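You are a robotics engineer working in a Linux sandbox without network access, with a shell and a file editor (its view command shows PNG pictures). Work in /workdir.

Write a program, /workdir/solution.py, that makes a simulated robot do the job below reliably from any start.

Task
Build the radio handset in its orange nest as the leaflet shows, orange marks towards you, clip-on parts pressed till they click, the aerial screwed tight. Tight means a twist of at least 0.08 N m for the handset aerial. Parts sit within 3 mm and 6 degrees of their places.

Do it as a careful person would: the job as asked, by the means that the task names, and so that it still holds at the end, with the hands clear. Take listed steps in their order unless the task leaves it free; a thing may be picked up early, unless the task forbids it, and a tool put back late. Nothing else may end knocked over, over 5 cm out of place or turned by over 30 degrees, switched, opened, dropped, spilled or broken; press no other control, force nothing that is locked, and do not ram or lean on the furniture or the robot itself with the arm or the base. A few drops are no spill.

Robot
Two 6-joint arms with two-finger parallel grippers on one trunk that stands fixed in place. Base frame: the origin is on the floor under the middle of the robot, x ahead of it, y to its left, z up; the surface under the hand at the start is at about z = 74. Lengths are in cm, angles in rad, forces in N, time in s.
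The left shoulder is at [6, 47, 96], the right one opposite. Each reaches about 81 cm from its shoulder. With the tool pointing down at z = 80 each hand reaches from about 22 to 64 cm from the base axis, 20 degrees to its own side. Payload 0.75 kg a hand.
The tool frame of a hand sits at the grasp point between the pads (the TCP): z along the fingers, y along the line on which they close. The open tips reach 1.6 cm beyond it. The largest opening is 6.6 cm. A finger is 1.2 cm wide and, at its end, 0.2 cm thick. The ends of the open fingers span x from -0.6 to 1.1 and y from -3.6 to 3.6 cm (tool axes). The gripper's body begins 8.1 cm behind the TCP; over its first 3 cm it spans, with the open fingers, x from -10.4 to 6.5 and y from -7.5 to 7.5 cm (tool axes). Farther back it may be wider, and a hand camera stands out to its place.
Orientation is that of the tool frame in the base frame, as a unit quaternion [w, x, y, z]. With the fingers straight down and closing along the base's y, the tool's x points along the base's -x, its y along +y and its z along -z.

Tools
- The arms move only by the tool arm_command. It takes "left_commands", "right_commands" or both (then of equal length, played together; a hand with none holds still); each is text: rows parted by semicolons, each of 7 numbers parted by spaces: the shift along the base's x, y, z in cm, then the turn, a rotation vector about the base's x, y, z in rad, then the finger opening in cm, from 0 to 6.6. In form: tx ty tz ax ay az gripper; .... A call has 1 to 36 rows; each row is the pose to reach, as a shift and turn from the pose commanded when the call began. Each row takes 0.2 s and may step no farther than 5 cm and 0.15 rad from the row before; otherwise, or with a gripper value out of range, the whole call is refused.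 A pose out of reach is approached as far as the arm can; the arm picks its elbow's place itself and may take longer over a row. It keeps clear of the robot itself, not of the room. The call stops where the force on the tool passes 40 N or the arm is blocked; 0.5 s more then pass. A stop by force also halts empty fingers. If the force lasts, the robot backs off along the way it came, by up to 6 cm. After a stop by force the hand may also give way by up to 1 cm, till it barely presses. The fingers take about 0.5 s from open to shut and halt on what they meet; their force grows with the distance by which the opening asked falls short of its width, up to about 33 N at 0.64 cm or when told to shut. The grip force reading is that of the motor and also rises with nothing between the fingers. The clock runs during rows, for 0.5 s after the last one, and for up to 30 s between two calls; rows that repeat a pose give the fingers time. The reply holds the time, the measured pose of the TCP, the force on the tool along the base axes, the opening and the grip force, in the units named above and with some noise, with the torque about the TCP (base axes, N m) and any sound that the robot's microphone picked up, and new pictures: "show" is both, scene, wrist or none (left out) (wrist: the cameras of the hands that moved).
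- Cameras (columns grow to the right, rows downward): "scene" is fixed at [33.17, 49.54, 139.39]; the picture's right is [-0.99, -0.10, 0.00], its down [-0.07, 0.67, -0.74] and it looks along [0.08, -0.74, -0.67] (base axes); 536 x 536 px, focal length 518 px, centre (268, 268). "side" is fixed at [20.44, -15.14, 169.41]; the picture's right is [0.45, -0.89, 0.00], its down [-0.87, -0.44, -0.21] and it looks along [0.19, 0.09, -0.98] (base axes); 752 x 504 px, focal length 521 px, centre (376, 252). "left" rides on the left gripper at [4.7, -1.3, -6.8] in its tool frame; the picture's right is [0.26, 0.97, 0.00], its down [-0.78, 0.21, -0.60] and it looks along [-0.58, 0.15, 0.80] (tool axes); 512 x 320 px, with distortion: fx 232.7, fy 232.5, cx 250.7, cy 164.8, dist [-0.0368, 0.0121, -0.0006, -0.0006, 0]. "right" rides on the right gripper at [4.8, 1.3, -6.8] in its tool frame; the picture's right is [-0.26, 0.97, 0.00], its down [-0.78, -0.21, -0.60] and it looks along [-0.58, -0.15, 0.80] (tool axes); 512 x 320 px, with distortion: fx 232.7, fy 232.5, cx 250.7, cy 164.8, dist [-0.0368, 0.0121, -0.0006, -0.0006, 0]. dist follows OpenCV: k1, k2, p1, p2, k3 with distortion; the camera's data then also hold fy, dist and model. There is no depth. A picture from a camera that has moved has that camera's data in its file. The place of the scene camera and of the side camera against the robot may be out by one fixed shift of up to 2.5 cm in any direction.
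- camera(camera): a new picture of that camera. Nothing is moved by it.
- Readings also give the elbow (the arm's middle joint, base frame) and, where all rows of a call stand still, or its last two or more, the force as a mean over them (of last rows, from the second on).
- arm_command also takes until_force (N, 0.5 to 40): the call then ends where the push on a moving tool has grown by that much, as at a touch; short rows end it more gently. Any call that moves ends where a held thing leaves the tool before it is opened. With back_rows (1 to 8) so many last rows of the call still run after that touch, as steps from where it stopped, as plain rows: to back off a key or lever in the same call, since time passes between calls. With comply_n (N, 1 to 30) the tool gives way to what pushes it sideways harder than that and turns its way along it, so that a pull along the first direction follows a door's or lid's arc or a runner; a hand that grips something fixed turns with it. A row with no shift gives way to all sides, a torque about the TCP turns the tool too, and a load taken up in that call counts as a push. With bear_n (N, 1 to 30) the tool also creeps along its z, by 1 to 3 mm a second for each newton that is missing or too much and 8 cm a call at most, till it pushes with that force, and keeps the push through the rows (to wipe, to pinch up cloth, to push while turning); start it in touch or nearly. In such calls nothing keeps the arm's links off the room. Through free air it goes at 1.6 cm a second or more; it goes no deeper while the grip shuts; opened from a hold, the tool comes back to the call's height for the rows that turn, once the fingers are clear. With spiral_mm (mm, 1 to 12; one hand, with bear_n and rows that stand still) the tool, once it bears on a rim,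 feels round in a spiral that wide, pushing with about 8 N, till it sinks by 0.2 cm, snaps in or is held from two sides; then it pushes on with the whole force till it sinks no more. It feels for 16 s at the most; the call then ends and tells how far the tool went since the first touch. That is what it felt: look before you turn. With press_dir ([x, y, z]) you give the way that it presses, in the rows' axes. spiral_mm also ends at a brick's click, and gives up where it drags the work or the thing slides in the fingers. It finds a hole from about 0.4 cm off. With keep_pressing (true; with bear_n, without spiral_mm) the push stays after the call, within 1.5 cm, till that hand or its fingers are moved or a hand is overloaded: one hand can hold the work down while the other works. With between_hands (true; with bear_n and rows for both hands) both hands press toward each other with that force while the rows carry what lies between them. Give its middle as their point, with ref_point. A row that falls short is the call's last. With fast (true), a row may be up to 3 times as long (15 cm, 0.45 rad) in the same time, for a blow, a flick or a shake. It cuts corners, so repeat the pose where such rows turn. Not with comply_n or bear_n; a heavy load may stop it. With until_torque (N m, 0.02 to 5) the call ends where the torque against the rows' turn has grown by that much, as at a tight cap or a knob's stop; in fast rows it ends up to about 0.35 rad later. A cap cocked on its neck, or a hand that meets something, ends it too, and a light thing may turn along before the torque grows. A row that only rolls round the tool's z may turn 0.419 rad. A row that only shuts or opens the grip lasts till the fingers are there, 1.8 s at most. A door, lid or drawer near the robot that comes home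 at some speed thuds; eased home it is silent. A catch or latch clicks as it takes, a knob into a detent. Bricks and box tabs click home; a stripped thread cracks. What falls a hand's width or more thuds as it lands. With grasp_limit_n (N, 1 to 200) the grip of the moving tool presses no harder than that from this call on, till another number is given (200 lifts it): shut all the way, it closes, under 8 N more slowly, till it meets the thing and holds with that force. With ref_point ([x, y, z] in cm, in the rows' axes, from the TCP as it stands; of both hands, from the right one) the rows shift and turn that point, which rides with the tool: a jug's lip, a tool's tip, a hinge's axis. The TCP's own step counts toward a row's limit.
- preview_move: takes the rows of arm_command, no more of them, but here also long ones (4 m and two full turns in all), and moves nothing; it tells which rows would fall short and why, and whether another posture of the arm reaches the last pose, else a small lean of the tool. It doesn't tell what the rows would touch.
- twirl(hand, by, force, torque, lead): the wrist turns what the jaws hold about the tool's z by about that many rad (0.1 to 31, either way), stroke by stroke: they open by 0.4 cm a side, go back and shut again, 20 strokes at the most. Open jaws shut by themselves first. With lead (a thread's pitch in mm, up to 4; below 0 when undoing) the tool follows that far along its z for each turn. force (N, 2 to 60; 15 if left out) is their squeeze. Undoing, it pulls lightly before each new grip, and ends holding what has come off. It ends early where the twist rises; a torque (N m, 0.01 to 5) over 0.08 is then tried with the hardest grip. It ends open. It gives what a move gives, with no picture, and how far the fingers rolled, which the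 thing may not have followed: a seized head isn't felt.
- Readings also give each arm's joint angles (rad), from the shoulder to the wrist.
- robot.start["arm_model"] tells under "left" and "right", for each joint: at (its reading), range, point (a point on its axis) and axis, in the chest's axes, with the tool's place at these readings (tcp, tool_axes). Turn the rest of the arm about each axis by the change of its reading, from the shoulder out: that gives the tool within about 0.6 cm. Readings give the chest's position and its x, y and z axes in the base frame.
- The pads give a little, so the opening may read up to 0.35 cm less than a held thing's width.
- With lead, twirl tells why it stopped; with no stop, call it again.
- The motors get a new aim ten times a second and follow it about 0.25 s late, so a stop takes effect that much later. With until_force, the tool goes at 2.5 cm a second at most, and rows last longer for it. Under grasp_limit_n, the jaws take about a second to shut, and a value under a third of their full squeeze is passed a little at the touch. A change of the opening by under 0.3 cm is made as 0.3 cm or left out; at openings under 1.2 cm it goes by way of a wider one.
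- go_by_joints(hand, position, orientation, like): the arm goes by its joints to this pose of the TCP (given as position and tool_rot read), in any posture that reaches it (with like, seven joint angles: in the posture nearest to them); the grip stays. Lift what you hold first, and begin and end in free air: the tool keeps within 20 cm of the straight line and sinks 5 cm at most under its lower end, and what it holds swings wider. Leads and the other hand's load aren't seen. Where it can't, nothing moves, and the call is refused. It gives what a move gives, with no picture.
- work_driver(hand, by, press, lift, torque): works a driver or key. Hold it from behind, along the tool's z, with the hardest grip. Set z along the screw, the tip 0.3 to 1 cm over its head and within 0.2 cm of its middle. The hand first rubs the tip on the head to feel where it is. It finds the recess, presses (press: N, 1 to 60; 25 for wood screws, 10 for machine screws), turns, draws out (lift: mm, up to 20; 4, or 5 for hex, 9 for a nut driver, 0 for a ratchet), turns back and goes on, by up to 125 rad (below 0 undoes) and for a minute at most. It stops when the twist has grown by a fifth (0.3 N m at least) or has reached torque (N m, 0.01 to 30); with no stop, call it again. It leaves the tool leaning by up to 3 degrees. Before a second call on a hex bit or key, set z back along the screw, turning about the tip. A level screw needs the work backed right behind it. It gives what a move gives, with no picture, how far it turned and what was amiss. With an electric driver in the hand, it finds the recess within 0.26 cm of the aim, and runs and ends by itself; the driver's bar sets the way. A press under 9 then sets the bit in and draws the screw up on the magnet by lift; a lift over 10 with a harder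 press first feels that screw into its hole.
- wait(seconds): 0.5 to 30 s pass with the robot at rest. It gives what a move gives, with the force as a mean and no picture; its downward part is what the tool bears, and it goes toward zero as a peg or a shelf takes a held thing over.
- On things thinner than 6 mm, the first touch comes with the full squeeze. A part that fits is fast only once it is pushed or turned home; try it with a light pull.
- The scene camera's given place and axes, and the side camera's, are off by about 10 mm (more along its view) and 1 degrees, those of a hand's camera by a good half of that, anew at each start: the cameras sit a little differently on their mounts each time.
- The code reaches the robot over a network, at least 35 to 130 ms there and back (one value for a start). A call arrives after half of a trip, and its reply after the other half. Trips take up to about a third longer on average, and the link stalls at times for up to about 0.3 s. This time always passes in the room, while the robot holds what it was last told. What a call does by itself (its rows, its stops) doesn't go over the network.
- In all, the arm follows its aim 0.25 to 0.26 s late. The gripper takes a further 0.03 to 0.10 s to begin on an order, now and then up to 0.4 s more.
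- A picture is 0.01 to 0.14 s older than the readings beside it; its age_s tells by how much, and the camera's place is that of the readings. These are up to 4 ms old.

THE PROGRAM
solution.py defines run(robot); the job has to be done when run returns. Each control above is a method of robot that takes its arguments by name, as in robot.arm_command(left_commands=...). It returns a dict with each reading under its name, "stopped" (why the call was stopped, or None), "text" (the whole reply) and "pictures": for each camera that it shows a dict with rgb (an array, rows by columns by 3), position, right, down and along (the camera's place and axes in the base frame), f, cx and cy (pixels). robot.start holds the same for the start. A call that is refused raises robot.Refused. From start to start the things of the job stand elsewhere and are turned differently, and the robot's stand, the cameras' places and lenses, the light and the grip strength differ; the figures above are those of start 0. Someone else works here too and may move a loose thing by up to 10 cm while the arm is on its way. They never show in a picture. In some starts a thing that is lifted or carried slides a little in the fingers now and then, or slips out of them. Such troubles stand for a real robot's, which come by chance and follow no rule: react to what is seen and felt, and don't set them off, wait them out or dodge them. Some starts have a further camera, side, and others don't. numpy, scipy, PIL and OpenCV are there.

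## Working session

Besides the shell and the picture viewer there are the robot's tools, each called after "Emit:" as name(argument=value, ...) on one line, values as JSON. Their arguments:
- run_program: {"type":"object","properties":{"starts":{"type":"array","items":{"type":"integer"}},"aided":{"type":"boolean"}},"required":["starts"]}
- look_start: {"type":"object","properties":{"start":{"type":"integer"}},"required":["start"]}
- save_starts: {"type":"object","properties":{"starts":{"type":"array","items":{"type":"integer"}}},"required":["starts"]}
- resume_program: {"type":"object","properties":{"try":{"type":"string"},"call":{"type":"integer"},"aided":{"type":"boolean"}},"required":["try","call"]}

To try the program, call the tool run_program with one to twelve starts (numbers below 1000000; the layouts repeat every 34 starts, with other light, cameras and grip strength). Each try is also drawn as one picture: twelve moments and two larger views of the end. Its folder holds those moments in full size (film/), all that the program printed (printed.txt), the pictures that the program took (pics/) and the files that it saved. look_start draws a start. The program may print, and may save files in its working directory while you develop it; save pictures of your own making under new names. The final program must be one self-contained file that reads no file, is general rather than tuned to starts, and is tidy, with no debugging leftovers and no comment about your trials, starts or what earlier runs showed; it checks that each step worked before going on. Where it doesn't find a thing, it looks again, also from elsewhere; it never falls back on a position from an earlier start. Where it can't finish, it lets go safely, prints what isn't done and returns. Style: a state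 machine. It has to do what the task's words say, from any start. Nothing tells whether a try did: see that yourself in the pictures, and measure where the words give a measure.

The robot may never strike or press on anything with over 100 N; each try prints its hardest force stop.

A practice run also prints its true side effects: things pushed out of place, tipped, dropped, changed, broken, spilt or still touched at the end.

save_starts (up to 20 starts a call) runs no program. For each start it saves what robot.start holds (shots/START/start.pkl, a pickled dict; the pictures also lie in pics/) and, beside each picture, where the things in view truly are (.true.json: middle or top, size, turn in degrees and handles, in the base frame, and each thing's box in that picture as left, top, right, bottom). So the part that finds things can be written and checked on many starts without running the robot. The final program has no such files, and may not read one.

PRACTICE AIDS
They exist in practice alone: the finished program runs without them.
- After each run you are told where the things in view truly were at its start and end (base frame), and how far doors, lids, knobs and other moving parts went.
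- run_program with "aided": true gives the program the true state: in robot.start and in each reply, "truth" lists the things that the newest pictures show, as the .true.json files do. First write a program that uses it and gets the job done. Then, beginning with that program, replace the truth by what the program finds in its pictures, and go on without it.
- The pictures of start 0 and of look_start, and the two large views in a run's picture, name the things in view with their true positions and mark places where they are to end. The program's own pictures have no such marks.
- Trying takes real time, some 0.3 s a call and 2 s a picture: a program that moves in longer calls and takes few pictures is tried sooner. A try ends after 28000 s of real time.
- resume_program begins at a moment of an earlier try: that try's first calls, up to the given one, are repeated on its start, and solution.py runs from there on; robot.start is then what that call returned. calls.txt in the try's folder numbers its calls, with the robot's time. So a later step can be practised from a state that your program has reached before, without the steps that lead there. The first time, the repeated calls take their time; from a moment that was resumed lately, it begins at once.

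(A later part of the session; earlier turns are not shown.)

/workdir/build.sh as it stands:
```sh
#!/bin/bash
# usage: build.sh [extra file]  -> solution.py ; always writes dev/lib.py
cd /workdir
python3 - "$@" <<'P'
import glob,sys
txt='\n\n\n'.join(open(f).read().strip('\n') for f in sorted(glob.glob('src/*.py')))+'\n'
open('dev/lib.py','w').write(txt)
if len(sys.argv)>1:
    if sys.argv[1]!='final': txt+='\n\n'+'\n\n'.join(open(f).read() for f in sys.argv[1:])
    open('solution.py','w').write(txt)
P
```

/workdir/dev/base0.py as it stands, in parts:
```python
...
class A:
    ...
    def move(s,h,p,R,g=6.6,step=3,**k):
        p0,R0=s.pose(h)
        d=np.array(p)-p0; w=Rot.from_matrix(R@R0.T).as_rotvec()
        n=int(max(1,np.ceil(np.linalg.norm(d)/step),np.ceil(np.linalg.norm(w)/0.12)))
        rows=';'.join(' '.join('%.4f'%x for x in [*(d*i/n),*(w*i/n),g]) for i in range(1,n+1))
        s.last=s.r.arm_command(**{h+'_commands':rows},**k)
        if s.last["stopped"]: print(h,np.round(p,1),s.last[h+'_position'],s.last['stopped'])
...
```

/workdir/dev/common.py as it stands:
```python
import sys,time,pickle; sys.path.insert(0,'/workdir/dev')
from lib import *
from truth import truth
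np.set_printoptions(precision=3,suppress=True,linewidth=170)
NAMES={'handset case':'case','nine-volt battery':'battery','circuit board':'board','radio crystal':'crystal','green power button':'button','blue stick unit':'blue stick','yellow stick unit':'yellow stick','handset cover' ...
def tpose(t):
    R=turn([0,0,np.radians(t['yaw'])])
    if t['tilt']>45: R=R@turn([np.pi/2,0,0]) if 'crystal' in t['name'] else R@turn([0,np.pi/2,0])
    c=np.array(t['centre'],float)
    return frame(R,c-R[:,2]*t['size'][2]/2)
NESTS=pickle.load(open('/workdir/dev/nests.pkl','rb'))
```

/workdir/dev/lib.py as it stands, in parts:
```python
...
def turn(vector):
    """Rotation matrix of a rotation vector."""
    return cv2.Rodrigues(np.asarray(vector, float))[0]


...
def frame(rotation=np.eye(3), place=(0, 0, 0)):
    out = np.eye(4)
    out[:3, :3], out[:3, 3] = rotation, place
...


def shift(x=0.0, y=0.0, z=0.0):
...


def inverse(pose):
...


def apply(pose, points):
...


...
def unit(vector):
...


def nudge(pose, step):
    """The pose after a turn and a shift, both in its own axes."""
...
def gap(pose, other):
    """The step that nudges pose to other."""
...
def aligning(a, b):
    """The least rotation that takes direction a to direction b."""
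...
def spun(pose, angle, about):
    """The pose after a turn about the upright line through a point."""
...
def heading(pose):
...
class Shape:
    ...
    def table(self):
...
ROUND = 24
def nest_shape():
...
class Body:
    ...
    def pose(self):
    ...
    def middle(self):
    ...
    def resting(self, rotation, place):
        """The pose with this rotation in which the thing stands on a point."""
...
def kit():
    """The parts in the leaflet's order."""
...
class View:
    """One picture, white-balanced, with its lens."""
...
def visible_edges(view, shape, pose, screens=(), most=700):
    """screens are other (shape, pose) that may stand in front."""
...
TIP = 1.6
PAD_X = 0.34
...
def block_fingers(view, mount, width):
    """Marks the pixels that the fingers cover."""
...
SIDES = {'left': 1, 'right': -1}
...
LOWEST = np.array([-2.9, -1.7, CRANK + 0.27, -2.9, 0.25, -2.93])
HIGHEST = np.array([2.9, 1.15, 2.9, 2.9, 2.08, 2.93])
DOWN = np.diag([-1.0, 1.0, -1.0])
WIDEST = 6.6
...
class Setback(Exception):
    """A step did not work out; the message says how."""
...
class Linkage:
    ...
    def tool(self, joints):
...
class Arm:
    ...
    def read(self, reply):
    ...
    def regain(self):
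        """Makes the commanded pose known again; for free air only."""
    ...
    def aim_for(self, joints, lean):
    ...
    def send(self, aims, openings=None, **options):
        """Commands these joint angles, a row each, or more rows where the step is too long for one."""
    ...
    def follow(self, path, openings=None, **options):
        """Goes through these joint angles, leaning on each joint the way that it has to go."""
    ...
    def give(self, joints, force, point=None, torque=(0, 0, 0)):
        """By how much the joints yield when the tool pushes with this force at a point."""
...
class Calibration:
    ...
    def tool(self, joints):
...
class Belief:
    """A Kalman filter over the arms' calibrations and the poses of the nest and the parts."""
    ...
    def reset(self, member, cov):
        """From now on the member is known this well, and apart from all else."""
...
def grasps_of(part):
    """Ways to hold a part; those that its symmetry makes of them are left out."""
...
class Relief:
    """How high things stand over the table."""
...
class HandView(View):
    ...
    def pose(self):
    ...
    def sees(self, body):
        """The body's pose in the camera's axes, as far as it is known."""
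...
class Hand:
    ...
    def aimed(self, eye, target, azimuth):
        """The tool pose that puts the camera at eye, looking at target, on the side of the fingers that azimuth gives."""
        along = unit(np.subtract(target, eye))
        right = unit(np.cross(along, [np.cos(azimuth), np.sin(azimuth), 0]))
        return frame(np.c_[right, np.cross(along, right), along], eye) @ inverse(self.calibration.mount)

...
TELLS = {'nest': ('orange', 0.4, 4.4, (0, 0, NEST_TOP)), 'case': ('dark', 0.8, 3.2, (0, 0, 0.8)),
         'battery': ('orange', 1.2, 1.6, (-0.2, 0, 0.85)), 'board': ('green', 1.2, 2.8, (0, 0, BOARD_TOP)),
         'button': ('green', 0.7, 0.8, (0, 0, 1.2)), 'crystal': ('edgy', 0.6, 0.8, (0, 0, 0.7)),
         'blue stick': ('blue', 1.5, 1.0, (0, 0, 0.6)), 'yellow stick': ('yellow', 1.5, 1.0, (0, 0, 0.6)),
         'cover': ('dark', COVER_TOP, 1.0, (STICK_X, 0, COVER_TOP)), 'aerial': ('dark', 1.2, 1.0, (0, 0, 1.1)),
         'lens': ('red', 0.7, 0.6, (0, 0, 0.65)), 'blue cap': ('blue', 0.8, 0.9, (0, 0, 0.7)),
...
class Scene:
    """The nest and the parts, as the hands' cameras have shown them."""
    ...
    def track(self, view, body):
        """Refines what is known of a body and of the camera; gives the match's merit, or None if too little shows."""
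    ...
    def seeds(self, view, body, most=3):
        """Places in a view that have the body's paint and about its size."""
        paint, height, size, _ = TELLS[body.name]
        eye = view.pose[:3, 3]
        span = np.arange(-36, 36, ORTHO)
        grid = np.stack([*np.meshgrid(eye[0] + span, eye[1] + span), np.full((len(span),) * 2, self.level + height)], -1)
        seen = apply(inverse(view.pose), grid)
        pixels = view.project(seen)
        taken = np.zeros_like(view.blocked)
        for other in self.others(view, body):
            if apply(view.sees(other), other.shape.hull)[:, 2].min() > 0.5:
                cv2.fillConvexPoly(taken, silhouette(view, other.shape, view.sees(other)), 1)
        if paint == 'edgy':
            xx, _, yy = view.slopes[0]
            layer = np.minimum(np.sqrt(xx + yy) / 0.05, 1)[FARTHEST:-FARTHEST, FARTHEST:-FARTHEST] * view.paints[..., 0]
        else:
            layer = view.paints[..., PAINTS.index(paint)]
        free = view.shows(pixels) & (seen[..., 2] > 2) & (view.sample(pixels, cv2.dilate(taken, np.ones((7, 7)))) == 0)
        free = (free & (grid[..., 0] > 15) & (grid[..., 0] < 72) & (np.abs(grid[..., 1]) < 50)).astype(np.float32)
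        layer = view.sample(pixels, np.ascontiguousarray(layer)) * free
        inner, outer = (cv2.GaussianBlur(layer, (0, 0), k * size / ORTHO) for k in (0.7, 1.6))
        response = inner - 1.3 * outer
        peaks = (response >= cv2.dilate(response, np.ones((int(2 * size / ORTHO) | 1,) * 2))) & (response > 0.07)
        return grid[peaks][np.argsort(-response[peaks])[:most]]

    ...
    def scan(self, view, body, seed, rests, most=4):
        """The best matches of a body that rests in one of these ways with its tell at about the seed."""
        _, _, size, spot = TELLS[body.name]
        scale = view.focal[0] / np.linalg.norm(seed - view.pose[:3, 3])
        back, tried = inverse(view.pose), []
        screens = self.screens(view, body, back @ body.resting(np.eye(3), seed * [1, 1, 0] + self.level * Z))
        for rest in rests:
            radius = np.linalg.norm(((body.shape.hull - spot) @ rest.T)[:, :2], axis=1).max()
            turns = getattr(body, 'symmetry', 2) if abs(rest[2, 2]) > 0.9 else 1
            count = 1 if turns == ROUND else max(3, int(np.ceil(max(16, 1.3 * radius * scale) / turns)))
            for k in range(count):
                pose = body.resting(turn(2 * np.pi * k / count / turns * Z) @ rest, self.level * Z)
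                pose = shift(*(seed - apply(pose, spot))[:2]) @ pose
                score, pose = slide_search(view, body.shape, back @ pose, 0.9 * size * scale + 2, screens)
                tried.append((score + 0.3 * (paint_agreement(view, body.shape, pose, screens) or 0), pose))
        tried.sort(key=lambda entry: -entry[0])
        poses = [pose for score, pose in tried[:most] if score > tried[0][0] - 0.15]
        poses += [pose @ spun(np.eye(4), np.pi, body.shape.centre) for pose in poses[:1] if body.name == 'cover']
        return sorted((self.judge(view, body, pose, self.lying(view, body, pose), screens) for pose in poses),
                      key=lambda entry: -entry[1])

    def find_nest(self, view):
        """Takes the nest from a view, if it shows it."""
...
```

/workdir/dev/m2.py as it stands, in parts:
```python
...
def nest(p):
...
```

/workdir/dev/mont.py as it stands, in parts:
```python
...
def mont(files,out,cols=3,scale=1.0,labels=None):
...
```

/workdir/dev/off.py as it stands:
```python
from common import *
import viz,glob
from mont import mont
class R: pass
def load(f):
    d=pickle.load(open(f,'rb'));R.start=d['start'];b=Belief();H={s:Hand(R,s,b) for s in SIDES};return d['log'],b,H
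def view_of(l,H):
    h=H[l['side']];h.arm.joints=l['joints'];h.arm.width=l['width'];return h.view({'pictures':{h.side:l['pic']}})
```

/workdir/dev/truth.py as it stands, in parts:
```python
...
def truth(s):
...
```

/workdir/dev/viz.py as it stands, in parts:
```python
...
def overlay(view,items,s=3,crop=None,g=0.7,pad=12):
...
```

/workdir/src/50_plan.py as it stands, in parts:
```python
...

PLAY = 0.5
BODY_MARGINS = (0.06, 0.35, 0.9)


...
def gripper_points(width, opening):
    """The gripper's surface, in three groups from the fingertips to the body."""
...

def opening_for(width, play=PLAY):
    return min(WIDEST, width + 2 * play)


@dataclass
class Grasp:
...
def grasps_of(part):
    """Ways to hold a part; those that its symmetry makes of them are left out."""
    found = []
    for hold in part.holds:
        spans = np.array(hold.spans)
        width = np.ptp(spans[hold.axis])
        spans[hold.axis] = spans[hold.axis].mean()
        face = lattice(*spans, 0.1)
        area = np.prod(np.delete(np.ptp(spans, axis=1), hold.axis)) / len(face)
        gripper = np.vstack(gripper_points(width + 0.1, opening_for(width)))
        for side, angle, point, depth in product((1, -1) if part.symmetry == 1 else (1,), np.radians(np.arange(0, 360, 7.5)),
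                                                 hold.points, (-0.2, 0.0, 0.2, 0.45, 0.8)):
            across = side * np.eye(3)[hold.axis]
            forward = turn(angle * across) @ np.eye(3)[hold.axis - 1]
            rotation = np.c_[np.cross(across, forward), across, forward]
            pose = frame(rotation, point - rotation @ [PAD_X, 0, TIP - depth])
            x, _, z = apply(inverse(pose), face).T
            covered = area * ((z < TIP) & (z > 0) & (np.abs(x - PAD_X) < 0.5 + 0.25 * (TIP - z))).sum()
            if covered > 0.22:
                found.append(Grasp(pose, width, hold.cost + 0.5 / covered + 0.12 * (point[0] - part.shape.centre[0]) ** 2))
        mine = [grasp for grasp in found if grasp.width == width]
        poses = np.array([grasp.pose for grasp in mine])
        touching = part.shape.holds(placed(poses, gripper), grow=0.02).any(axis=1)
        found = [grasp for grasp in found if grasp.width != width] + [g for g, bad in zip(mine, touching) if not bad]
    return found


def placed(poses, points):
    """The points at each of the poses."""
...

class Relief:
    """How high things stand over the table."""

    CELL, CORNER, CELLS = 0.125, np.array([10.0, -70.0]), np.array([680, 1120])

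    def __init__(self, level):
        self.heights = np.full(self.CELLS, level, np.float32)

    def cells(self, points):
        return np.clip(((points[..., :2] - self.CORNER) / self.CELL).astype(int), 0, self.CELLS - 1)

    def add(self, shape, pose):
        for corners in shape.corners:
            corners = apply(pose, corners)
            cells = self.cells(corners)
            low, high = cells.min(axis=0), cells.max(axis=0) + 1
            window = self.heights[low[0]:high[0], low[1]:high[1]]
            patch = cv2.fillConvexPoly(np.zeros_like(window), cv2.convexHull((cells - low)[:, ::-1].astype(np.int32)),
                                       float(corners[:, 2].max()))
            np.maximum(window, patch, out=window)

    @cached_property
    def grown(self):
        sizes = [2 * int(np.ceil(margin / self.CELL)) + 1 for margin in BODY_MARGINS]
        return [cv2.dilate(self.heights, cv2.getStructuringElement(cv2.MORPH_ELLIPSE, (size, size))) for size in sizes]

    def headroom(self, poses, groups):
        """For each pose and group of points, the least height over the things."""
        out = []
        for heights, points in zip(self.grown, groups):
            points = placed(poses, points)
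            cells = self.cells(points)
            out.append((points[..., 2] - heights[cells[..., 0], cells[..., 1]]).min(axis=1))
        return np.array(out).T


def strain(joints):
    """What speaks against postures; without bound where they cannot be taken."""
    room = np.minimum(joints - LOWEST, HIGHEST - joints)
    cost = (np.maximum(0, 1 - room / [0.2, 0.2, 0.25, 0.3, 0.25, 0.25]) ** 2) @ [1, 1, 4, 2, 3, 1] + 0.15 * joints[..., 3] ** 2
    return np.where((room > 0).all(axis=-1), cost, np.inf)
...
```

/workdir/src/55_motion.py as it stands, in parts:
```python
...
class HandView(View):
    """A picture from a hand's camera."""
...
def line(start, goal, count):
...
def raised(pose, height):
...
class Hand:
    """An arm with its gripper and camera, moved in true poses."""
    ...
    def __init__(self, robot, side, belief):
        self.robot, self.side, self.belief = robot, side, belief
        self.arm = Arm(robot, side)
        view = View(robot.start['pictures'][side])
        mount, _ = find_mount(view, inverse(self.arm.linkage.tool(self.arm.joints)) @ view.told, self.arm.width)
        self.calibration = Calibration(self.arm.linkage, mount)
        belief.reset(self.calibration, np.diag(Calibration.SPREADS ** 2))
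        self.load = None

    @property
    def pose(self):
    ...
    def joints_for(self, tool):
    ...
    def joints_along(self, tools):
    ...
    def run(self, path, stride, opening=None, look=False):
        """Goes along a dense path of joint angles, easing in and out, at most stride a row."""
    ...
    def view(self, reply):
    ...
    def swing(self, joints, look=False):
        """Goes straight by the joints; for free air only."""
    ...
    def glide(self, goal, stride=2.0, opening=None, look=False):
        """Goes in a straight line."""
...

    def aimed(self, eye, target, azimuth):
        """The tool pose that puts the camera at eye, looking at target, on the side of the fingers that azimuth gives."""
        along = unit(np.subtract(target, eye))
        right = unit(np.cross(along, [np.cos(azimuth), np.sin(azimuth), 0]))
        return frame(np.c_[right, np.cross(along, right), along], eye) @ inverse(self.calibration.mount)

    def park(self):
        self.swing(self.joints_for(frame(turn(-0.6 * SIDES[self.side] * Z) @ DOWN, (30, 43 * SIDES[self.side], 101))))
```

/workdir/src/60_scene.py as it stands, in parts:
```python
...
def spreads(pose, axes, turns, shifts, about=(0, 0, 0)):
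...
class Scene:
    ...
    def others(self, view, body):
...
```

```bash
cd /workdir/dev; cat > c4.py <<'E'
from off import *
res=[];ims=[]
fs=sorted(glob.glob('../runs/014_*/log.pkl'));k=int(sys.argv[1])
for f in fs[k::2]:
    s=int(f.split('start')[1].split('/')[0]);log,b,H=load(f);sc=Scene(b);t=time.time();T={NAMES[n]:v for n,v in truth(s).items() if n in NAMES}
    for l in log:
        v=view_of(l,H);sc.track(v,sc.nest) if sc.nest.known else sc.find_nest(v)
    off=sc.nest.pose[:3,3]-[*NESTS[s][:2],74];tt={}
    for i,l in enumerate(log):
        v=view_of(l,H);sc.track(v,sc.nest)
        for p in sc.parts:
            t1=time.time()
            for seed in sc.seeds(v,p):
                r=sc.scan(v,p,seed,p.rests);m,merit=r[0];P=v.pose@m.pose
                res.append(dict(s=s,i=i,name=p.name,merit=merit,share=m.share,count=m.count,err=apply(P,p.shape.centre)-off-T[p.name]['centre'],serr=seed-off-T[p.name]['centre'],P=P,TP=tpose(T[p.name]),cam=m.pose,second=[(e[1],v.pose@e[0].pose) for e in r[1:]]))
            tt[p.name]=tt.get(p.name,0)+time.time()-t1
    print(s,'%.0fs'%(time.time()-t),[int(x) for x in tt.values()],flush=True)
pickle.dump(res,open(f'../tmp/c4_{k}.pkl','wb'))
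E
cat > c5.py <<'E'
from off import *
res=sum([pickle.load(open(f'../tmp/c4_{k}.pkl','rb')) for k in (0,1)],[])
for p in kit():
    R_=[r for r in res if r['name']==p.name];good=lambda r:np.linalg.norm(r['err'][:2])<1.5
    ss=sorted({r['s'] for r in res})
    bt=[max([r['merit'] for r in R_ if r['s']==s and good(r)],default=0) for s in ss];bf=[max([r['merit'] for r in R_ if r['s']==s and not good(r)],default=0) for s in ss]
    print('%-12s'%p.name,len(R_),'T',' '.join('%2d'%(99*x) for x in bt),' F',' '.join('%2d'%(99*x) for x in bf))
print(ss)
E
export OPENBLAS_NUM_THREADS=1; (timeout 570 python3 c4.py 0 & timeout 570 python3 c4.py 1; wait); python3 c5.py
```

```text
10 156s [33, 2, 11, 5, 9, 5, 10, 34, 19, 2, 4, 7]
0 184s [33, 10, 11, 7, 10, 13, 10, 37, 21, 3, 8, 7]
16 179s [33, 17, 6, 3, 11, 7, 7, 42, 23, 3, 6, 5]
13 211s [42, 13, 12, 9, 12, 11, 12, 41, 24, 4, 7, 8]
24 186s [39, 13, 7, 6, 11, 8, 8, 41, 22, 2, 6, 6]Traceback (most recent call last):
  File "/workdir/dev/c5.py", line 2, in <module>
    res=sum([pickle.load(open(f'../tmp/c4_{k}.pkl','rb')) for k in (0,1)],[])
                         ~~~~^^^^^^^^^^^^^^^^^^^^^^^^^^^
FileNotFoundError: [Errno 2] No such file or directory: '../tmp/c4_0.pkl'
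```

```bash
cd /workdir/dev; cat > c3.py <<'E'
from off import *
import cProfile,pstats
log,b,H=load('../runs/014_start13/log.pkl');sc=Scene(b);ims=[]
v=view_of(log[0],H);sc.find_nest(v)
pr=cProfile.Profile();pr.enable()
for p in sc.parts:
    for seed in sc.seeds(v,p): sc.scan(v,p,seed,p.rests)
pr.disable();pstats.Stats(pr).sort_stats('cumtime').print_stats(22)
E
OPENBLAS_NUM_THREADS=1 python3 c3.py | cut -c1-130 | tail -28; nproc; uptime
```

```text
   Ordered by: cumulative time
   List reduced from 255 to 22 due to restriction <22>

   ncalls  tottime  percall  cumtime  percall filename:lineno(function)
       35    0.170    0.005   23.181    0.662 /workdir/dev/lib.py:1355(scan)
10046/953    0.022    0.000   12.793    0.013 {built-in method builtins.sorted}
      168    0.003    0.000   12.791    0.076 /workdir/dev/lib.py:1373(<genexpr>)
      133    0.020    0.000   11.908    0.090 /workdir/dev/lib.py:1294(judge)
 2073/771    0.006    0.000   10.818    0.014 {built-in method builtins.max}
      394    0.004    0.000   10.814    0.027 /workdir/dev/lib.py:1306(<genexpr>)
      261    0.473    0.002   10.810    0.041 /workdir/dev/lib.py:595(refine)
     2970    1.906    0.001    8.980    0.003 /workdir/dev/lib.py:522(visible_edges)
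     1668    1.071    0.001    8.267    0.005 /workdir/dev/lib.py:617(slide_search)
     1302    1.349    0.001    4.078    0.003 /workdir/dev/lib.py:555(edge_offsets)
    18577    2.636    0.000    3.291    0.000 /workdir/dev/lib.py:445(project)
     4919    1.618    0.000    3.277    0.001 /workdir/dev/lib.py:210(hides)
    59745    2.453    0.000    2.453    0.000 {method 'reduce' of 'numpy.ufunc' objects}
     1673    0.292    0.000    2.229    0.001 /workdir/dev/lib.py:640(paint_agreement)
     7079    0.032    0.000    1.556    0.000 {method 'mean' of 'numpy.ndarray' objects}
     5957    0.625    0.000    1.326    0.000 /workdir/dev/lib.py:466(shows)
     9838    1.044    0.000    1.044    0.000 {method 'reduceat' of 'numpy.ufunc' objects}
    10008    0.892    0.000    0.892    0.000 {method 'take' of 'numpy.ndarray' objects}
      133    0.006    0.000    0.880    0.007 /workdir/dev/lib.py:1348(lying)
     1302    0.028    0.000    0.876    0.001 /workdir/dev/lib.py:63(gap)


2
 11:15:39 up  2:05,  0 users,  load average: 1.46, 1.80, 1.32
```

```bash
cd /workdir; python3 - <<'E'
p='/workdir/src/60_scene.py';s=open(p).read()
s=s.replace("        return grid[peaks][np.argsort(-response[peaks])[:most]]","        self.responses = np.sort(response[peaks])[::-1]\n        return grid[peaks][np.argsort(-response[peaks])[:most]]")
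s=s.replace("        poses = [pose for score, pose in tried[:most] if score > tried[0][0] - 0.15]","        self.scores = [t[0] for t in tried[:most]]\n        poses = [pose for score, pose in tried[:most] if score > tried[0][0] - 0.15]")
open(p,'w').write(s)
p='/workdir/dev/c4.py';s=open(p).read()
s=s.replace("for seed in sc.seeds(v,p):","for j,seed in enumerate(sc.seeds(v,p)):").replace("res.append(dict(s=s,","res.append(dict(resp=sc.responses[j],rank=j,score=sc.scores[0],s=s,")
s=s.replace("flush=True)\npickle.dump","flush=True)\n    pickle.dump")
open(p,'w').write(s)
E
./build.sh; mkdir -p tmp/snap; cp dev/lib.py tmp/snap/; cd dev; export OPENBLAS_NUM_THREADS=1; nohup python3 c4.py 0 > ../tmp/c4_0.txt 2>&1 & cd /workdir/dev; OPENBLAS_NUM_THREADS=1 nohup python3 c4.py 1 > ../tmp/c4_1.txt 2>&1 & sleep 2; echo ok
```

```text
ok
```

```bash
cd /workdir; head -5 runs/014_start0/calls.txt | cut -c1-250; python3 - <<'E'
p='/workdir/src/50_plan.py';s=open(p).read()
a=s.index('class Relief:')
s=s[:a]+'''class Relief:
    """How high things stand over the table; behind x = back the leaflet is taken to rise."""

    CELL, CORNER, CELLS = 0.125, np.array([12.0, -58.0]), np.array([608, 928])

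    def __init__(self, level, back, things):
        self.level = level
        self.xs, self.ys = (self.CORNER[k] + self.CELL * np.arange(self.CELLS[k]) for k in (0, 1))
        self.heights = (level + 1.3 * np.maximum(self.xs[:, None] - back, 0) + 0 * self.ys).astype(np.float32)
        for shape, pose in things:
            for corners in shape.corners:
                corners = apply(pose, corners)
                cells = self.cells(corners)
                low, high = cells.min(axis=0), cells.max(axis=0) + 1
                window = self.heights[low[0]:high[0], low[1]:high[1]]
                outline = cv2.convexHull((cells - low)[:, ::-1].astype(np.int32))
                np.maximum(window, cv2.fillConvexPoly(np.zeros_like(window), outline, float(corners[:, 2].max())), out=window)
        self.grown = {}

    def cells(self, points):
        return np.clip(((points[..., :2] - self.CORNER) / self.CELL).astype(int), 0, self.CELLS - 1)

    def headroom(self, poses, points, margin):
        """For each pose, the least height of the points over all that lies within the margin of them."""
        if margin not in self.grown:
            size = 2 * int(np.ceil(margin / self.CELL)) + 1
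            self.grown[margin] = cv2.dilate(self.heights, cv2.getStructuringElement(cv2.MORPH_ELLIPSE, (size, size)))
        points = placed(poses, points)
        cells = self.cells(points)
        return (points[..., 2] - self.grown[margin][cells[..., 0], cells[..., 1]]).min(axis=1)

    @cached_property
    def space(self):
        """How far each place is from the nearest thing."""
        return self.CELL * cv2.distanceTransform((self.heights < self.level + 0.1).astype(np.uint8), cv2.DIST_L2, 5)


def strain(joints):
    """What speaks against postures; without bound where they cannot be taken."""
    room = np.minimum(joints - LOWEST, HIGHEST - joints)
    cost = (np.maximum(0, 1 - room / [0.2, 0.2, 0.25, 0.3, 0.25, 0.25]) ** 2) @ [1, 1, 4, 2, 3, 1] + 0.15 * joints[..., 3] ** 2
    return np.where((room > 0).all(axis=-1), cost, np.inf)


def turns_of(part, count=None):
    return np.array([frame(turn(angle * Z)) for angle in np.linspace(0, 2 * np.pi, count or part.symmetry, endpoint=False)])


@dataclass
class Rating:
    """For a part at a pose, and for each hand and grasp: the cost of holding it so, the tool's pose and its opening."""
    pose: np.ndarray
    costs: np.ndarray
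    tools: np.ndarray
    openings: np.ndarray


@dataclass
class Move:
    """One hand takes a part up with the tool at reach (the part's axes), and to the target with the tool at drop."""
    side: str
    grasp: Grasp
    reach: np.ndarray
    opening: float
    target: np.ndarray
    drop: np.ndarray
    cost: float


class Planner:
    """Finds the cheapest chain of grasps that takes a part to its seat, by way of free places on the table if need be."""

    REGRASP, HOMES = 7.0, ((33, 0), (35, 15), (35, -15))

    def __init__(self, part, grasps, hands):
        self.part, self.grasps, self.hands = part, grasps, hands
        self.poses = np.array([grasp.pose for grasp in grasps])
        self.widths = np.array([grasp.width for grasp in grasps])
        self.costs = np.array([grasp.cost for grasp in grasps])

    def rate(self, pose, relief, seat=False, skews=(0.0,), slack=1.0):
        """With skews, the fingers may also meet the part askew and turn it as they close."""
        turns = turns_of(self.part)
        tools = (pose @ turns)[:, None] @ self.poses
        pads = tools[..., :3, :3] @ [PAD_X, 0, TIP - 0.5] + tools[..., :3, 3]
        tools = np.concatenate([frame(turn(skew * Z)) @ tools for skew in skews])
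        tools[..., :3, 3] = np.tile(pads, (len(skews), 1, 1)) - tools[..., :3, :3] @ [PAD_X, 0, TIP - 0.5]
        skew = np.abs(np.repeat(skews, len(turns)))[:, None] + 0 * self.widths
        spans = self.widths / np.cos(skew) + 1.6 * np.tan(skew)
        possible = (np.abs(tools[..., 2, 1]) < 0.15) & (tools[..., 2, 2] < -0.5) & (spans < WIDEST - 0.6)
        openings = np.minimum(spans + 2 * (SEAT_PLAY if seat else PLAY), WIDEST)
        these = tools[possible]
        tilt = np.arcsin(these[:, 2, 0])
        cost = np.array([strain(hand.calibration.joints_for(these, hand.arm.joints)) for hand in self.hands.values()])
        cost += np.where(tilt < 0, 4.0 if seat else 2.5, 2.0) * tilt ** 2 + 12 * skew[possible]
        sizes = np.c_[np.broadcast_to(self.widths, possible.shape)[possible], openings[possible]]
        for size in np.unique(sizes, axis=0):
            for points, (margin, least, ample) in zip(gripper_points(*size), CLEARANCES):
                left = (sizes == size).all(axis=1) & np.isfinite(cost).any(axis=0)
                room = relief.headroom(these[left], points, margin * slack)
                if ample > 1 and not seat:
                    room = np.minimum(room, relief.headroom(these[left] @ shift(z=-STANDOFF), points, margin * slack))
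                cost[:, left] += np.where(room > least * slack, 3 * np.maximum(0, 1 - room / ample) ** 2, np.inf)
        costs = np.full((len(cost), *possible.shape), np.inf)
        costs[:, possible] = cost
        best = costs.argmin(axis=1), np.arange(len(self.grasps))
        return Rating(pose, costs.min(axis=1), tools[best], openings[best])

    def stops(self, relief):
        """Poses in which the part could be laid down."""
        part, poses = self.part, []
        radius = np.linalg.norm(part.shape.hull - part.shape.centre, axis=1).max()
        for x, y in self.HOMES:
            cost = (np.hypot(relief.xs[:, None] - x, relief.ys - y) + 4 * np.maximum(0, radius + 3 - relief.space)
                    + 10 * np.maximum(0, 29 + radius / 2 - relief.xs[:, None]))
            row, column = np.unravel_index(cost.argmin(), cost.shape)
            place = np.array([relief.xs[row], relief.ys[column], relief.level])
            for rest in part.rests[:2]:
                for rotation in turns_of(part, 24)[:24 // part.symmetry if abs(rest[2, 2]) > 0.9 else 24, :3, :3]:
                    pose = part.resting(rotation @ rest, place)
                    if relief.space[tuple(relief.cells(apply(pose, part.shape.table[::8, :3])).T)].min() > 1.0:
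                        poses.append(pose)
        return poses

    def link(self, source, target):
        costs = source.costs + target.costs + self.costs
        hand, index = best = np.unravel_index(costs.argmin(), costs.shape)
        return Move(list(self.hands)[hand], self.grasps[index], inverse(source.pose) @ source.tools[best], source.openings[best],
                    target.pose, target.tools[best], costs[best])

    def chain(self, source, seat, relief):
        """The moves, or none where there is no way."""
        first, last = self.rate(source, relief), self.rate(seat, relief, seat=True)
        chains = [[self.link(first, last)]]
        if chains[0][0].cost < self.REGRASP + 4:
            return chains[0]
        first = self.rate(source, relief, skews=SKEWS)
        if not np.isfinite(first.costs.min() + last.costs.min()):
            return []
        stops = [self.rate(pose, relief) for pose in self.stops(relief)]
        heads, tails = [self.link(first, stop) for stop in stops], [self.link(stop, last) for stop in stops]
        chains += zip(heads, tails)
        if min(map(self.price, chains)) > 2 * self.REGRASP + 8:
            cheapest = [np.argsort([move.cost for move in moves])[:60] for moves in (heads, tails)]
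            chains += [(heads[a], self.link(stops[a], stops[b]), tails[b]) for a, b in product(*cheapest)]
        best = min(chains, key=self.price)
        return list(best) if np.isfinite(self.price(best)) else []

    def price(self, chain):
        return sum(move.cost for move in chain) + self.REGRASP * (len(chain) - 1) if chain else np.inf
'''
s=s.replace("PLAY = 0.5\nBODY_MARGINS = (0.06, 0.35, 0.9)\n","""PLAY, SEAT_PLAY, STANDOFF = 0.5, 0.3, 3.8
SKEWS = np.radians([0, -12, 12, -25, 25])
# For fingertips, fingers and body: the margin kept sideways, and the least and an ample height over things.
CLEARANCES = ((0.06, 0.1, 0.3), (0.35, 0.3, 1.0), (0.9, 0.6, 4.0))
""")
s=s.replace('''def opening_for(width, play=PLAY):
    return min(WIDEST, width + 2 * play)


''','').replace("gripper_points(width + 0.1, opening_for(width))","gripper_points(width + 0.1, width + 2 * PLAY)")
open(p,'w').write(s)
p='/workdir/src/55_motion.py';s=open(p).read()
s=s.replace('''    def aimed(self''','''    def travel(self, goal, relief, opening=None, look=False):
        """Goes up, over all things and down to the goal."""
        width = max(self.arm.width, opening or 0)
        points = np.vstack(gripper_points(min(self.arm.width, opening or WIDEST), width))
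        if self.load:
            points = np.vstack([points, apply(self.load.local, self.load.shape.table[::5, :3])])
        start = self.pose
        for rise in (0, 1.5, 3, 5, 7, 9, 12, 15, 19):
            top = max(start[2, 3], goal[2, 3]) + rise
            up, down = (self.joints_along(line(pose, raised(pose, top - pose[2, 3]), 6)) for pose in (start, goal))
            over = np.linspace(up[-1], down[-1], 30)
            if relief.headroom(np.array([self.calibration.tool(joints) for joints in over]), points, 1.5).min() > 1.5:
                break
        self.arm.bias /= 2
        return self.run(np.vstack([up, over, down[::-1]]), self.FAST, opening, look)

    def miss(self, goal, point=(PAD_X, 0, TIP)):
        """How far a point of the tool is from where the goal wants it."""
        return apply(self.pose, point) - apply(goal, point)

    def learn(self, goal):
        """Makes up, from now on, for some of what the arm has missed a goal in free air by."""
        self.arm.bias = self.arm.bias + 0.4 * (self.arm.joints - self.joints_for(goal))

    def settle(self, goal, tolerance, point=(PAD_X, 0, TIP), tries=5):
        for _ in range(tries):
            miss = self.miss(goal, point)
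            if np.linalg.norm(miss * [1, 1, 0.5]) < tolerance:
                break
            self.arm.follow([self.joints_for(goal)])
            self.learn(goal)

    def grip(self, opening):
        self.arm.send([self.arm.aim], opening)

    def look(self):
        return self.view(self.robot.camera(camera=self.side))

    def aimed(self''')
open(p,'w').write(s)
E
./build.sh; cat tmp/c4_*.txt
```

```text
1 2.0 s go_by_joints
2 2.9 s go_by_joints
3 5.3 s arm_command
4 8.9 s arm_command
5 11.4 s arm_command
```

```bash
cd /workdir; python3 - <<'E'
p='/workdir/src/60_scene.py';s=open(p).read()
s+='''
    def take_in(self, view):
        """Tracks all that is near in a view, the largest first; gives the merits."""
        near = [(np.ptp(body.shape.hull, axis=0).max() / np.linalg.norm(body.middle - view.pose[:3, 3]), body)
                for body in self.others(view, None)]
        near.sort(key=lambda entry: -entry[0])
        return {body: self.track(view, body) for size, body in near if size > 0.065}

    def put(self, part, carrier, pose, cov):
        part.carrier, part.local = carrier, inverse(carrier.pose) @ pose
        self.belief.reset(part, cov)

    def lay(self, part, pose, place=0.3, yaw=0.08):
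        """The part rests on the table at about this pose."""
        up = pose[2, :3]
        rotation = aligning(pose[:3, :3] @ (np.sign(up) * (np.abs(up) == np.abs(up).max())), Z) @ pose[:3, :3]
        pose = part.resting(rotation, apply(pose, part.shape.centre) * [1, 1, 0] + self.level * Z)
        self.put(part, self.nest, pose, spreads(pose, np.eye(3), (0.005, 0.005, yaw), (place, place, 0.03), part.shape.centre))

    def seat_of(self, part):
        """Where the part belongs, by where its host is."""
        host = self.named[part.host]
        if host is self.nest or not host.fitted:
            return self.nest.pose @ part.seat
        turns = host.local @ turns_of(host)
        level = turns[np.argmax(turns[:, 0, 0])]
        return self.nest.pose @ shift(*(level[:3, 3] - host.seat[:3, 3])) @ spun(part.seat, heading(level), host.seat[:3, 3])

    def relief(self, without=None, fitted=()):
        """All things but one and those in a hand, with some taken to be at their seats already."""
        things = [(body.shape, self.seat_of(body) if body in fitted else body.pose) for body in self.named.values()
                  if body is not without and body.known and body.carrier in (None, self.nest)]
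        back = max([self.nest.middle[0] + 17] + [body.middle[0] + 4 for body in self.named.values() if body.known])
        return Relief(self.level, back, things)
'''
open(p,'w').write(s)
E
cat > src/70_work.py <<'E'
# ---------------------------------------------------------------- taking parts up and fitting them


def note(*words):
    print(*words)


class Worker:
    """What the hands can do with a part."""

    def __init__(self, robot):
        self.belief = Belief()
        self.scene = Scene(self.belief)
        self.hands = {side: Hand(robot, side, self.belief) for side in SIDES}
        self.parked = set()
        self.grasps = {}

    def use(self, side):
        """One hand, with the other out of its way."""
        for other in set(SIDES) - {side} - self.parked:
            hand = self.hands[other]
            if self.scene.nest.known:
                hand.travel(hand.parking, self.scene.relief())
            else:
                hand.swing(hand.joints_for(hand.parking))
        self.parked = set(SIDES) - {side}
        return self.hands[side]

    def planner(self, part):
        if part not in self.grasps:
            self.grasps[part] = grasps_of(part)
        return Planner(part, self.grasps[part], self.hands)

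    def see(self, view, part):
        """Takes a view in; the part has to be where it is thought to be."""
        merits = self.scene.take_in(view)
        note('   see', ' '.join(f'{body.name}:{merit:.2f}' for body, merit in merits.items() if merit is not None))
        return merits.get(part)

    def pick(self, part, move):
        hand = self.use(move.side)
        view = hand.travel(part.pose @ move.reach @ shift(z=-STANDOFF), self.scene.relief(), move.opening, look=True)
        before = part.pose
        merit = self.see(view, part)
        note('   moved', gap(before, part.pose).round(2))
        if (merit or 0) < 0.4:
            raise Setback(f'the {part.name} is not where it was')
        goal = part.pose @ move.reach
        hand.glide(goal @ shift(z=-0.7), 1.2)
        hand.learn(goal @ shift(z=-0.7))
        hand.glide(goal, hand.SLOW)
        note('   miss', hand.miss(goal).round(2))
        hand.settle(goal, 0.15, tries=2)
        hand.grip(0.0)
        note('   width', hand.arm.width, 'of', move.grasp.width, 'miss', hand.miss(goal).round(2))
        if not -0.45 < hand.arm.width - move.grasp.width < 0.2:
            raise Setback(f'the fingers did not close on the {part.name}')
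        pose = nudge(hand.pose, gap(hand.pose, goal) * [0, 1, 0, 1, 0, 1]) @ inverse(move.grasp.pose)
        cov = spreads(pose, hand.pose[:3, :3], (0.015, 0.03, 0.015), (0.15, 0.03, 0.12), apply(move.grasp.pose, [PAD_X, 0, 1]))
        self.scene.put(part, hand, pose, cov)
        hand.load = part

    def tool_for(self, hand, target, like):
        """The tool pose, nearest to like, at which the load lies at the target."""
        part = hand.load
        tools = target @ turns_of(part, 360 if part.symmetry == ROUND else None) @ inverse(part.local)
        return tools[np.einsum('nij,ij->n', tools[:, :3, :3], like[:3, :3]).argmax()]

    def let_go(self, hand, play):
        hand.arm.lean = np.zeros(6)
        hand.arm.send([hand.arm.aim_for(hand.arm.joints, 0)])
        hand.grip(min(WIDEST, hand.arm.width + 0.2 + 2 * play))
        hand.load = None

    def put_down(self, hand, move):
        part = hand.load
        view = hand.travel(raised(self.tool_for(hand, move.target, move.drop), 1.5), self.scene.relief(), look=True)
        before = part.local
        self.see(view, part)
        note('   in hand', gap(inverse(before), inverse(part.local)).round(2))
        goal = self.tool_for(hand, move.target, move.drop)
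        hand.glide(raised(goal, -0.15), hand.SLOW)
        note('   miss', hand.miss(goal).round(2))
        pose = part.pose
        self.let_go(hand, PLAY)
        self.scene.lay(part, pose)
        self.see(hand.glide(hand.pose @ shift(z=-STANDOFF), look=True), part)

    def vantage(self, hand, view, goal):
        """A pose near the goal from which the camera sees the load's host past the load."""
        host = self.scene.named[hand.load.host]
        relief, points = self.scene.relief(), hand.points()
        best = None
        for x, y in ((0, 0), (0, 4), (0, -4), (0, 6), (0, -6), (3, 0), (-3, 0)):
            across = unit(goal[:3, 1] * [1, 1, 0])
            pose = shift(*(y * across + x * np.cross(Z, across))) @ goal
            pose = raised(pose, max(0, 1.2 - relief.headroom(pose[None], points, 1.0)[0]))
            if not np.isfinite(strain(hand.calibration.joints_for(pose))):
                continue
            back = inverse(pose @ hand.calibration.mount)
            screens = [(body.shape, back @ (pose @ body.local if body is hand.load else body.pose))
                       for body in self.scene.others(view, host) if body is hand.load or getattr(body, 'fitted', False)]
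            count = len(visible_edges(view, host.shape, back @ host.pose, screens).index)
            worth = min(count, 200) - 8 * np.linalg.norm((pose - goal)[:3, 3])
            if best is None or worth > best[0]:
                best = worth, pose
        return best[1] if best else goal

    def fit(self, hand, move):
        part = hand.load
        relief = self.scene.relief()
        seated = lambda: self.tool_for(hand, self.scene.seat_of(part), move.drop)
        foot = lambda: part.local[:3, 3]
        spot = self.vantage(hand, hand.blank(), raised(seated(), part.entry + 1.0))
        note('   vantage', (spot - seated())[:3, 3].round(1))
        before = part.local
        self.see(hand.travel(spot, relief, look=True), part)
        note('   in hand', gap(inverse(before), inverse(part.local)).round(2))
        above = raised(seated(), part.entry + 0.25)
        top = raised(above, max(0, hand.pose[2, 3] - above[2, 3]))
        view = hand.run(hand.joints_along(line(hand.pose, top, 5) + line(top, above, 5)), 1.2, look=True)
        hand.learn(above)
        before = part.local
        self.see(view, part)
        note('   in hand', gap(inverse(before), inverse(part.local)).round(2), 'goal moved', (raised(seated(), part.entry + 0.25) - above)[:3, 3].round(2))
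        goal = seated()
        hand.settle(raised(goal, part.entry + 0.25), 0.04, foot())
        note('   hover miss', hand.miss(goal, foot()).round(2))
        hand.glide(raised(goal, -0.1), 0.25)
        note('   down miss', hand.miss(goal, foot()).round(2), hand.arm.force, hand.arm.sounds)
        for force in (8, 14, 20, 26, 32):
            hand.press(goal, foot(), force)
            note('   press', force, hand.miss(goal, foot()).round(2), hand.arm.force, hand.arm.sounds, hand.arm.reply['text'][-150:] if force == 8 else '')
            if hand.arm.sounds:
                break
        hand.arm.sounds.clear()
        self.see(hand.look(), part)
        pose = part.pose
        self.let_go(hand, SEAT_PLAY)
        self.scene.put(part, self.scene.nest, pose, spreads(pose, np.eye(3), 0.03, 0.1))
        self.see(hand.glide(raised(hand.pose, 3.0), look=True), part)
        part.fitted = True
        note('   seated off', gap(self.tool_like(part), part.pose).round(2))

    def tool_like(self, part):
        seats = self.scene.seat_of(part) @ turns_of(part, 360 if part.symmetry == ROUND else None)
        return seats[np.einsum('nij,ij->n', seats[:, :3, :3], part.pose[:3, :3]).argmax()]
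E
python3 - <<'E'
p='/workdir/src/55_motion.py';s=open(p).read()
s=s.replace('''        width = max(self.arm.width, opening or 0)
        points = np.vstack(gripper_points(min(self.arm.width, opening or WIDEST), width))
        if self.load:
            points = np.vstack([points, apply(self.load.local, self.load.shape.table[::5, :3])])
        start = self.pose
''','''        start, points = self.pose, self.points(opening)
''')
s=s.replace('''    def travel(self''','''    def points(self, opening=None):
        """Points on the gripper and its load, in the tool's axes."""
        groups = list(gripper_points(*sorted([self.arm.width, opening or self.arm.width])))
        return np.vstack(groups + ([apply(self.load.local, self.load.shape.table[::5, :3])] if self.load else []))

    def travel(self''')
s=s.replace('''    def grip(self''','''    def press(self, goal, point, force):
        """Pushes a point of the tool down, at the height where it is, with about this force."""
        joints = self.joints_for(raised(goal, self.miss(goal, point)[2]))
        aim = self.arm.aim_for(joints, 0) + self.arm.give(joints, -force * Z, apply(self.arm.linkage.tool(joints), point))
        self.arm.send([self.arm.aim + (aim - self.arm.aim) * share for share in (0.5, 1, 1)])

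    def blank(self):
        """A view that only tells what the fingers hide now."""
        return HandView(self.robot.start['pictures'][self.side], self)

    def grip(self''')
a=s.index('    def park(self)')
s=s[:a].rstrip()+'\n'
s=s.replace("        self.load = None\n","        self.load = None\n        self.parking = frame(turn(-0.6 * SIDES[side] * Z) @ DOWN, (30, 43 * SIDES[side], 101))\n",1)
open(p,'w').write(s)
E
./build.sh; cat tmp/c4_*.txt
```

```text
0 199s [34, 10, 12, 7, 11, 14, 11, 40, 22, 3, 8, 8]
10 175s [36, 2, 12, 5, 10, 6, 12, 36, 21, 2, 4, 8]
```

```bash
cd /workdir; python3 - <<'E'
p='/workdir/src/55_motion.py';s=open(p).read()
s=s.replace('''        """The tool pose that puts the camera at eye, looking at target, on the side of the fingers that azimuth gives."""''','''        """The tool pose from which the camera at eye sees the target just beyond the fingertips, with azimuth upwards."""''')
s=s.replace("return frame(np.c_[right, np.cross(along, right), along], eye)","return frame(np.c_[right, np.cross(along, right), along] @ turn(-0.2 * X), eye)")
open(p,'w').write(s)
E
./build.sh; cat > dev/harness.py <<'E'
import sys,os; sys.path.insert(0,'/workdir/dev')
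from common import *
import lib,traceback,viz
LOG=[]
def _note(*w):
    with open('notes.txt','a') as f: print(*w,file=f)
lib.note=note=_note
class Counter:
    def __init__(s,robot,n=0): s._r=robot;s.n=n;s.start=robot.start;s.Refused=robot.Refused;s.truth={};s.t=0;s.grab(robot.start)
    def grab(s,r):
        s.t=r.get('t',s.t)
        for t in r.get('truth') or []:
            if t['name'] in NAMES: s.truth[NAMES[t['name']]]=t
    def __getattr__(s,k):
        f=getattr(s._r,k)
        def g(**a):
            r=f(**a);s.n+=1;s.grab(r)
            if r.get('stopped'): note('   STOP',r['stopped'])
            return r
        return g
def attach(w,robot):
    for h in w.hands.values(): h.robot=h.arm.robot=robot
def checkpoint(w,robot,tag):
    attach(w,None);g=w.grasps;w.grasps={}
    pickle.dump((w,robot.n,robot.truth),open(f'ck_{tag}.pkl','wb'));attach(w,robot);w.grasps=g;note(f'CHECKPOINT {tag} call {robot.n} t {robot.t}')
_take=Scene.take_in;NV=[0]
def take_in(self,view):
    pri={b.name:view.sees(b) for b in self.others(view,None)}
    m=_take(self,view);NV[0]+=1
    pic=view.hand.arm.reply.get('pictures',{}).get(view.hand.side)
    pickle.dump(dict(pic=view.picture,side=view.hand.side,mount=view.hand.calibration.mount,width=view.width,cam=view.pose,prior=pri,post={b.name:view.sees(b) for b in self.others(view,None)},merits={b.name:x for b,x in m.items()},held=view.hand.load and view.hand.load.name),open('v%03d.pkl'%NV[0],'wb'))
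    note('   [v%03d]'%NV[0]);return m
Scene.take_in=take_in
_init=HandView.__init__
def init(self,picture,hand): _init(self,picture,hand);self.picture=picture
HandView.__init__=init
def aided_survey(w,robot):
    sc=w.scene;views=[]
    for h in w.hands.values(): h.arm.regain()
    for s in ('left','right'):
        h=w.use(s);k=SIDES[s]
        for e,az in (((-3,5,29),-90),((0,12,26),0),((-16,9,25),180)):
            N=sc.nest.pose[:3,3] if sc.nest.known else np.array([46,0,74.])
            v=h.swing(h.joints_for(h.aimed(N+np.multiply(e,[1,k,1]),N,np.radians(az)*k)),look=True)
            note('nest',sc.track(v,sc.nest) if sc.nest.known else sc.find_nest(v))
    T={NAMES[n]:t for n,t in truth(START).items() if n in NAMES};off=sc.nest.pose[:3,3]-[*NESTS[START][:2],74]
    for p in sc.parts: sc.lay(p,shift(*off)@tpose(T[p.name]),.4,.05)
def inspect(w,part):
    sc=w.scene;c=part.middle;h=w.use('left' if c[1]>0 else 'right');k=SIDES[h.side];best=None
    for az in np.radians(np.arange(0,360,30)):
        T=h.aimed(c+14*unit(Z+.25*unit((h.arm.linkage.shoulder-c)*[1,1,0])),c,az);q=h.calibration.joints_for(T);cost=strain(q)+.2*np.abs(q-h.arm.joints).max()
        if sc.relief().headroom(T[None],h.points(6.6),1.0)[0]>1 and (best is None or cost<best[0]): best=cost,T
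    v=h.travel(best[1],sc.relief(),6.6,look=True);sc.take_in(v)
    seed=apply(part.pose,TELLS[part.name][3]);part.local=None
    r=sc.scan(v,part,seed,part.rests[:1]);note('inspect',[(round(float(e[1]),2),(v.pose@e[0].pose)[:3,2].round(2)) for e in r])
    sc.lay(part,v.pose@r[0][0].pose);sc.track(v,part)
START=int(os.getcwd().split('start')[-1]) if 'runs' in os.getcwd() else 0
def work(robot,names,resume=None,fitter=None):
    if resume:
        w,n,tr=pickle.load(open(resume,'rb'));robot=Counter(robot,n);attach(w,robot);robot.start=pickle.load(open(f'/workdir/shots/{START}/start.pkl','rb'))
    else:
        robot=Counter(robot);w=Worker(robot);aided_survey(w,robot);checkpoint(w,robot,'survey')
    sc=w.scene
    try:
        for n in names:
            p=sc.named[n];note('====',n,'t',robot.t)
            if abs(p.pose[2,2])<.5: inspect(w,p)
            for k in range(4):
                ch=w.planner(p).chain(p.pose,sc.seat_of(p),sc.relief(without=p))
                tl=lambda T:int(np.degrees(np.arcsin(T[2,0])))
                note('plan',[(m.side,tl(p.pose@m.reach) if m is ch[0] else '',tl(m.drop),round(float(m.cost),1),apply(m.grasp.pose,[PAD_X,0,TIP]).round(1)) for m in ch])
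                w.pick(p,ch[0]);h=w.hands[ch[0].side]
                if len(ch)==1: break
                w.put_down(h,ch[0])
            checkpoint(w,robot,n.replace(' ','')+'_held');pickle.dump(ch[0],open('move_%s.pkl'%n.replace(' ',''),'wb'))
            w.fit(h,ch[0]);t=robot.truth.get(n);note('   truth',t and (t['centre'],t['yaw'],t['tilt']))
            checkpoint(w,robot,n.replace(' ',''))
    except Exception: note(traceback.format_exc())
    return w,robot
E
cat > solution.py <<'E'
import sys; sys.path.insert(0,'/workdir/dev')
from harness import *
def run(robot):
    work(robot,['case','battery','board','crystal','button','blue stick','yellow stick','cover'])
E
cat > dev/show.py <<'E'
from common import *
import viz
from mont import mont
def loadv(run,k):
    d=pickle.load(open(f'/workdir/runs/{run}/v{k:03d}.pkl','rb'));v=View(d['pic']);block_fingers(v,d['mount'],d['width']);return d,v
SH={'nest':nest_shape(),**{p.name:p.shape for p in kit()}}
def draw(d,v,s=2,key='post',crop=None):
    it=[(SH[n],P,[(SH[m],Q) for m,Q in d[key].items() if m!=n and apply(Q,SH[m].hull)[:,2].min()>.5]) for n,P in d[key].items() if d['merits'].get(n) is not None]
    return viz.overlay(v,it,s,crop)
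if __name__=='__main__':
    a=sys.argv[1:];raw='raw' in a;zoom='zoom' in a;ks=[int(x) for x in a[1:] if x.isdigit()];ims=[]
    for k in ks:
        d,v=loadv(a[0],k);s=3 if zoom else 1.5 if len(ks)<=4 else 1
        crop=(150,50,360,230) if zoom else None
        im=viz.overlay(v,[],s,crop) if raw else draw(d,v,s,crop=crop);ims.append(im)
    mont(ims,'/workdir/tmp/a.png',2 if len(ks)<=4 else 3,labels=[str(k) for k in ks])
E
cat tmp/c4_*.txt
```

```text
0 199s [34, 10, 12, 7, 11, 14, 11, 40, 22, 3, 8, 8]
10 175s [36, 2, 12, 5, 10, 6, 12, 36, 21, 2, 4, 8]
```

Emit:
run_program(starts=[21], aided=true)

```text
start 21: the program ran to its end; ended at 57 s after 13 calls; force stops 0; side effects: none; picture: runs/015_start21/film.png
truly, at the start (base frame, cm): handset case middle [28.1, -2.7, 74.8], turned 28.0 degrees; nine-volt battery middle [47.3, -23.2, 74.8], turned 122.0 degrees; circuit board middle [46.3, 24.1, 74.8], turned 34.0 degrees; radio crystal middle [48.6, 0.2, 74.4], turned 150.0 degrees; green power button middle [36.4, 18.4, 74.6], turned -3.0 degrees; blue stick unit middle [50.3, -14.1, 75.3], turned -8.0 degrees; yellow stick unit middle [37.5, -31.6, 75.3], turned -149.0 degrees; handset cover middle [48.2, 11.7, 76.0], turned -177.0 degrees; handset aerial middle [54.0, -22.7, 78.5], turned -89.0 degrees; red lamp lens middle [36.1, -20.0, 74.7], turned 121.0 degrees; blue thumb cap middle [62.5, -24.5, 74.7], turned 137.0 degrees; yellow thumb cap middle [29.6, -20.1, 74.7], turned 112.0 degrees; handset leaflet middle [69.1, -0.1, 87.3], turned -90.0 degrees; new white gear middle [35.2, 35.5, 75.1], turned -90.0 degrees
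truly, at the end (base frame, cm): handset case middle [28.1, -2.7, 74.8], turned 28.0 degrees; nine-volt battery middle [47.3, -23.2, 74.8], turned 122.0 degrees; circuit board middle [46.3, 24.1, 74.8], turned 34.0 degrees; radio crystal middle [48.6, 0.2, 74.4], turned 150.0 degrees; green power button middle [36.4, 18.4, 74.6], turned -3.0 degrees; blue stick unit middle [50.3, -14.1, 75.3], turned -8.0 degrees; yellow stick unit middle [37.5, -31.6, 75.3], turned -149.0 degrees; handset cover middle [48.2, 11.7, 76.0], turned -177.0 degrees; handset aerial middle [54.0, -22.7, 78.5], turned -89.0 degrees; red lamp lens middle [36.1, -20.0, 74.7], turned 121.0 degrees; blue thumb cap middle [62.5, -24.5, 74.7], turned 137.0 degrees; yellow thumb cap middle [29.6, -20.1, 74.7], turned 112.0 degrees; red thumb nut middle [42.2, 52.0, 80.3], turned -90.0 degrees; clear bridge middle [42.2, 52.0, 79.1], turned -90.0 degrees; new white gear middle [35.2, 35.5, 75.1], turned -90.0 degrees; green gear middle [42.2, 45.9, 76.2], turned -90.0 degrees
```

```bash
cd /workdir; cut -c1-220 runs/015_start21/notes.txt
```

```text
nest True
nest 0.7871463208122487
nest 0.7654454004103296
nest 0.7211800231649982
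nest 0.776428337210123
nest 0.7463157899196864
CHECKPOINT survey call 12 t 51.5
==== case t 51.5
plan [('right', 7, 7, 0.6, array([-0. ,  0. ,  0.4]))]
   [v001]
   see case:0.35 nest:0.86 cover:0.82
   moved [-0.    0.    0.   -0.15 -0.17  0.  ]
Traceback (most recent call last):
  File "/workdir/dev/harness.py", line 72, in work
    w.pick(p,ch[0]);h=w.hands[ch[0].side]
    ~~~~~~^^^^^^^^^
  File "/workdir/dev/lib.py", line 1556, in pick
    raise Setback(f'the {part.name} is not where it was')
lib.Setback: the case is not where it was
```

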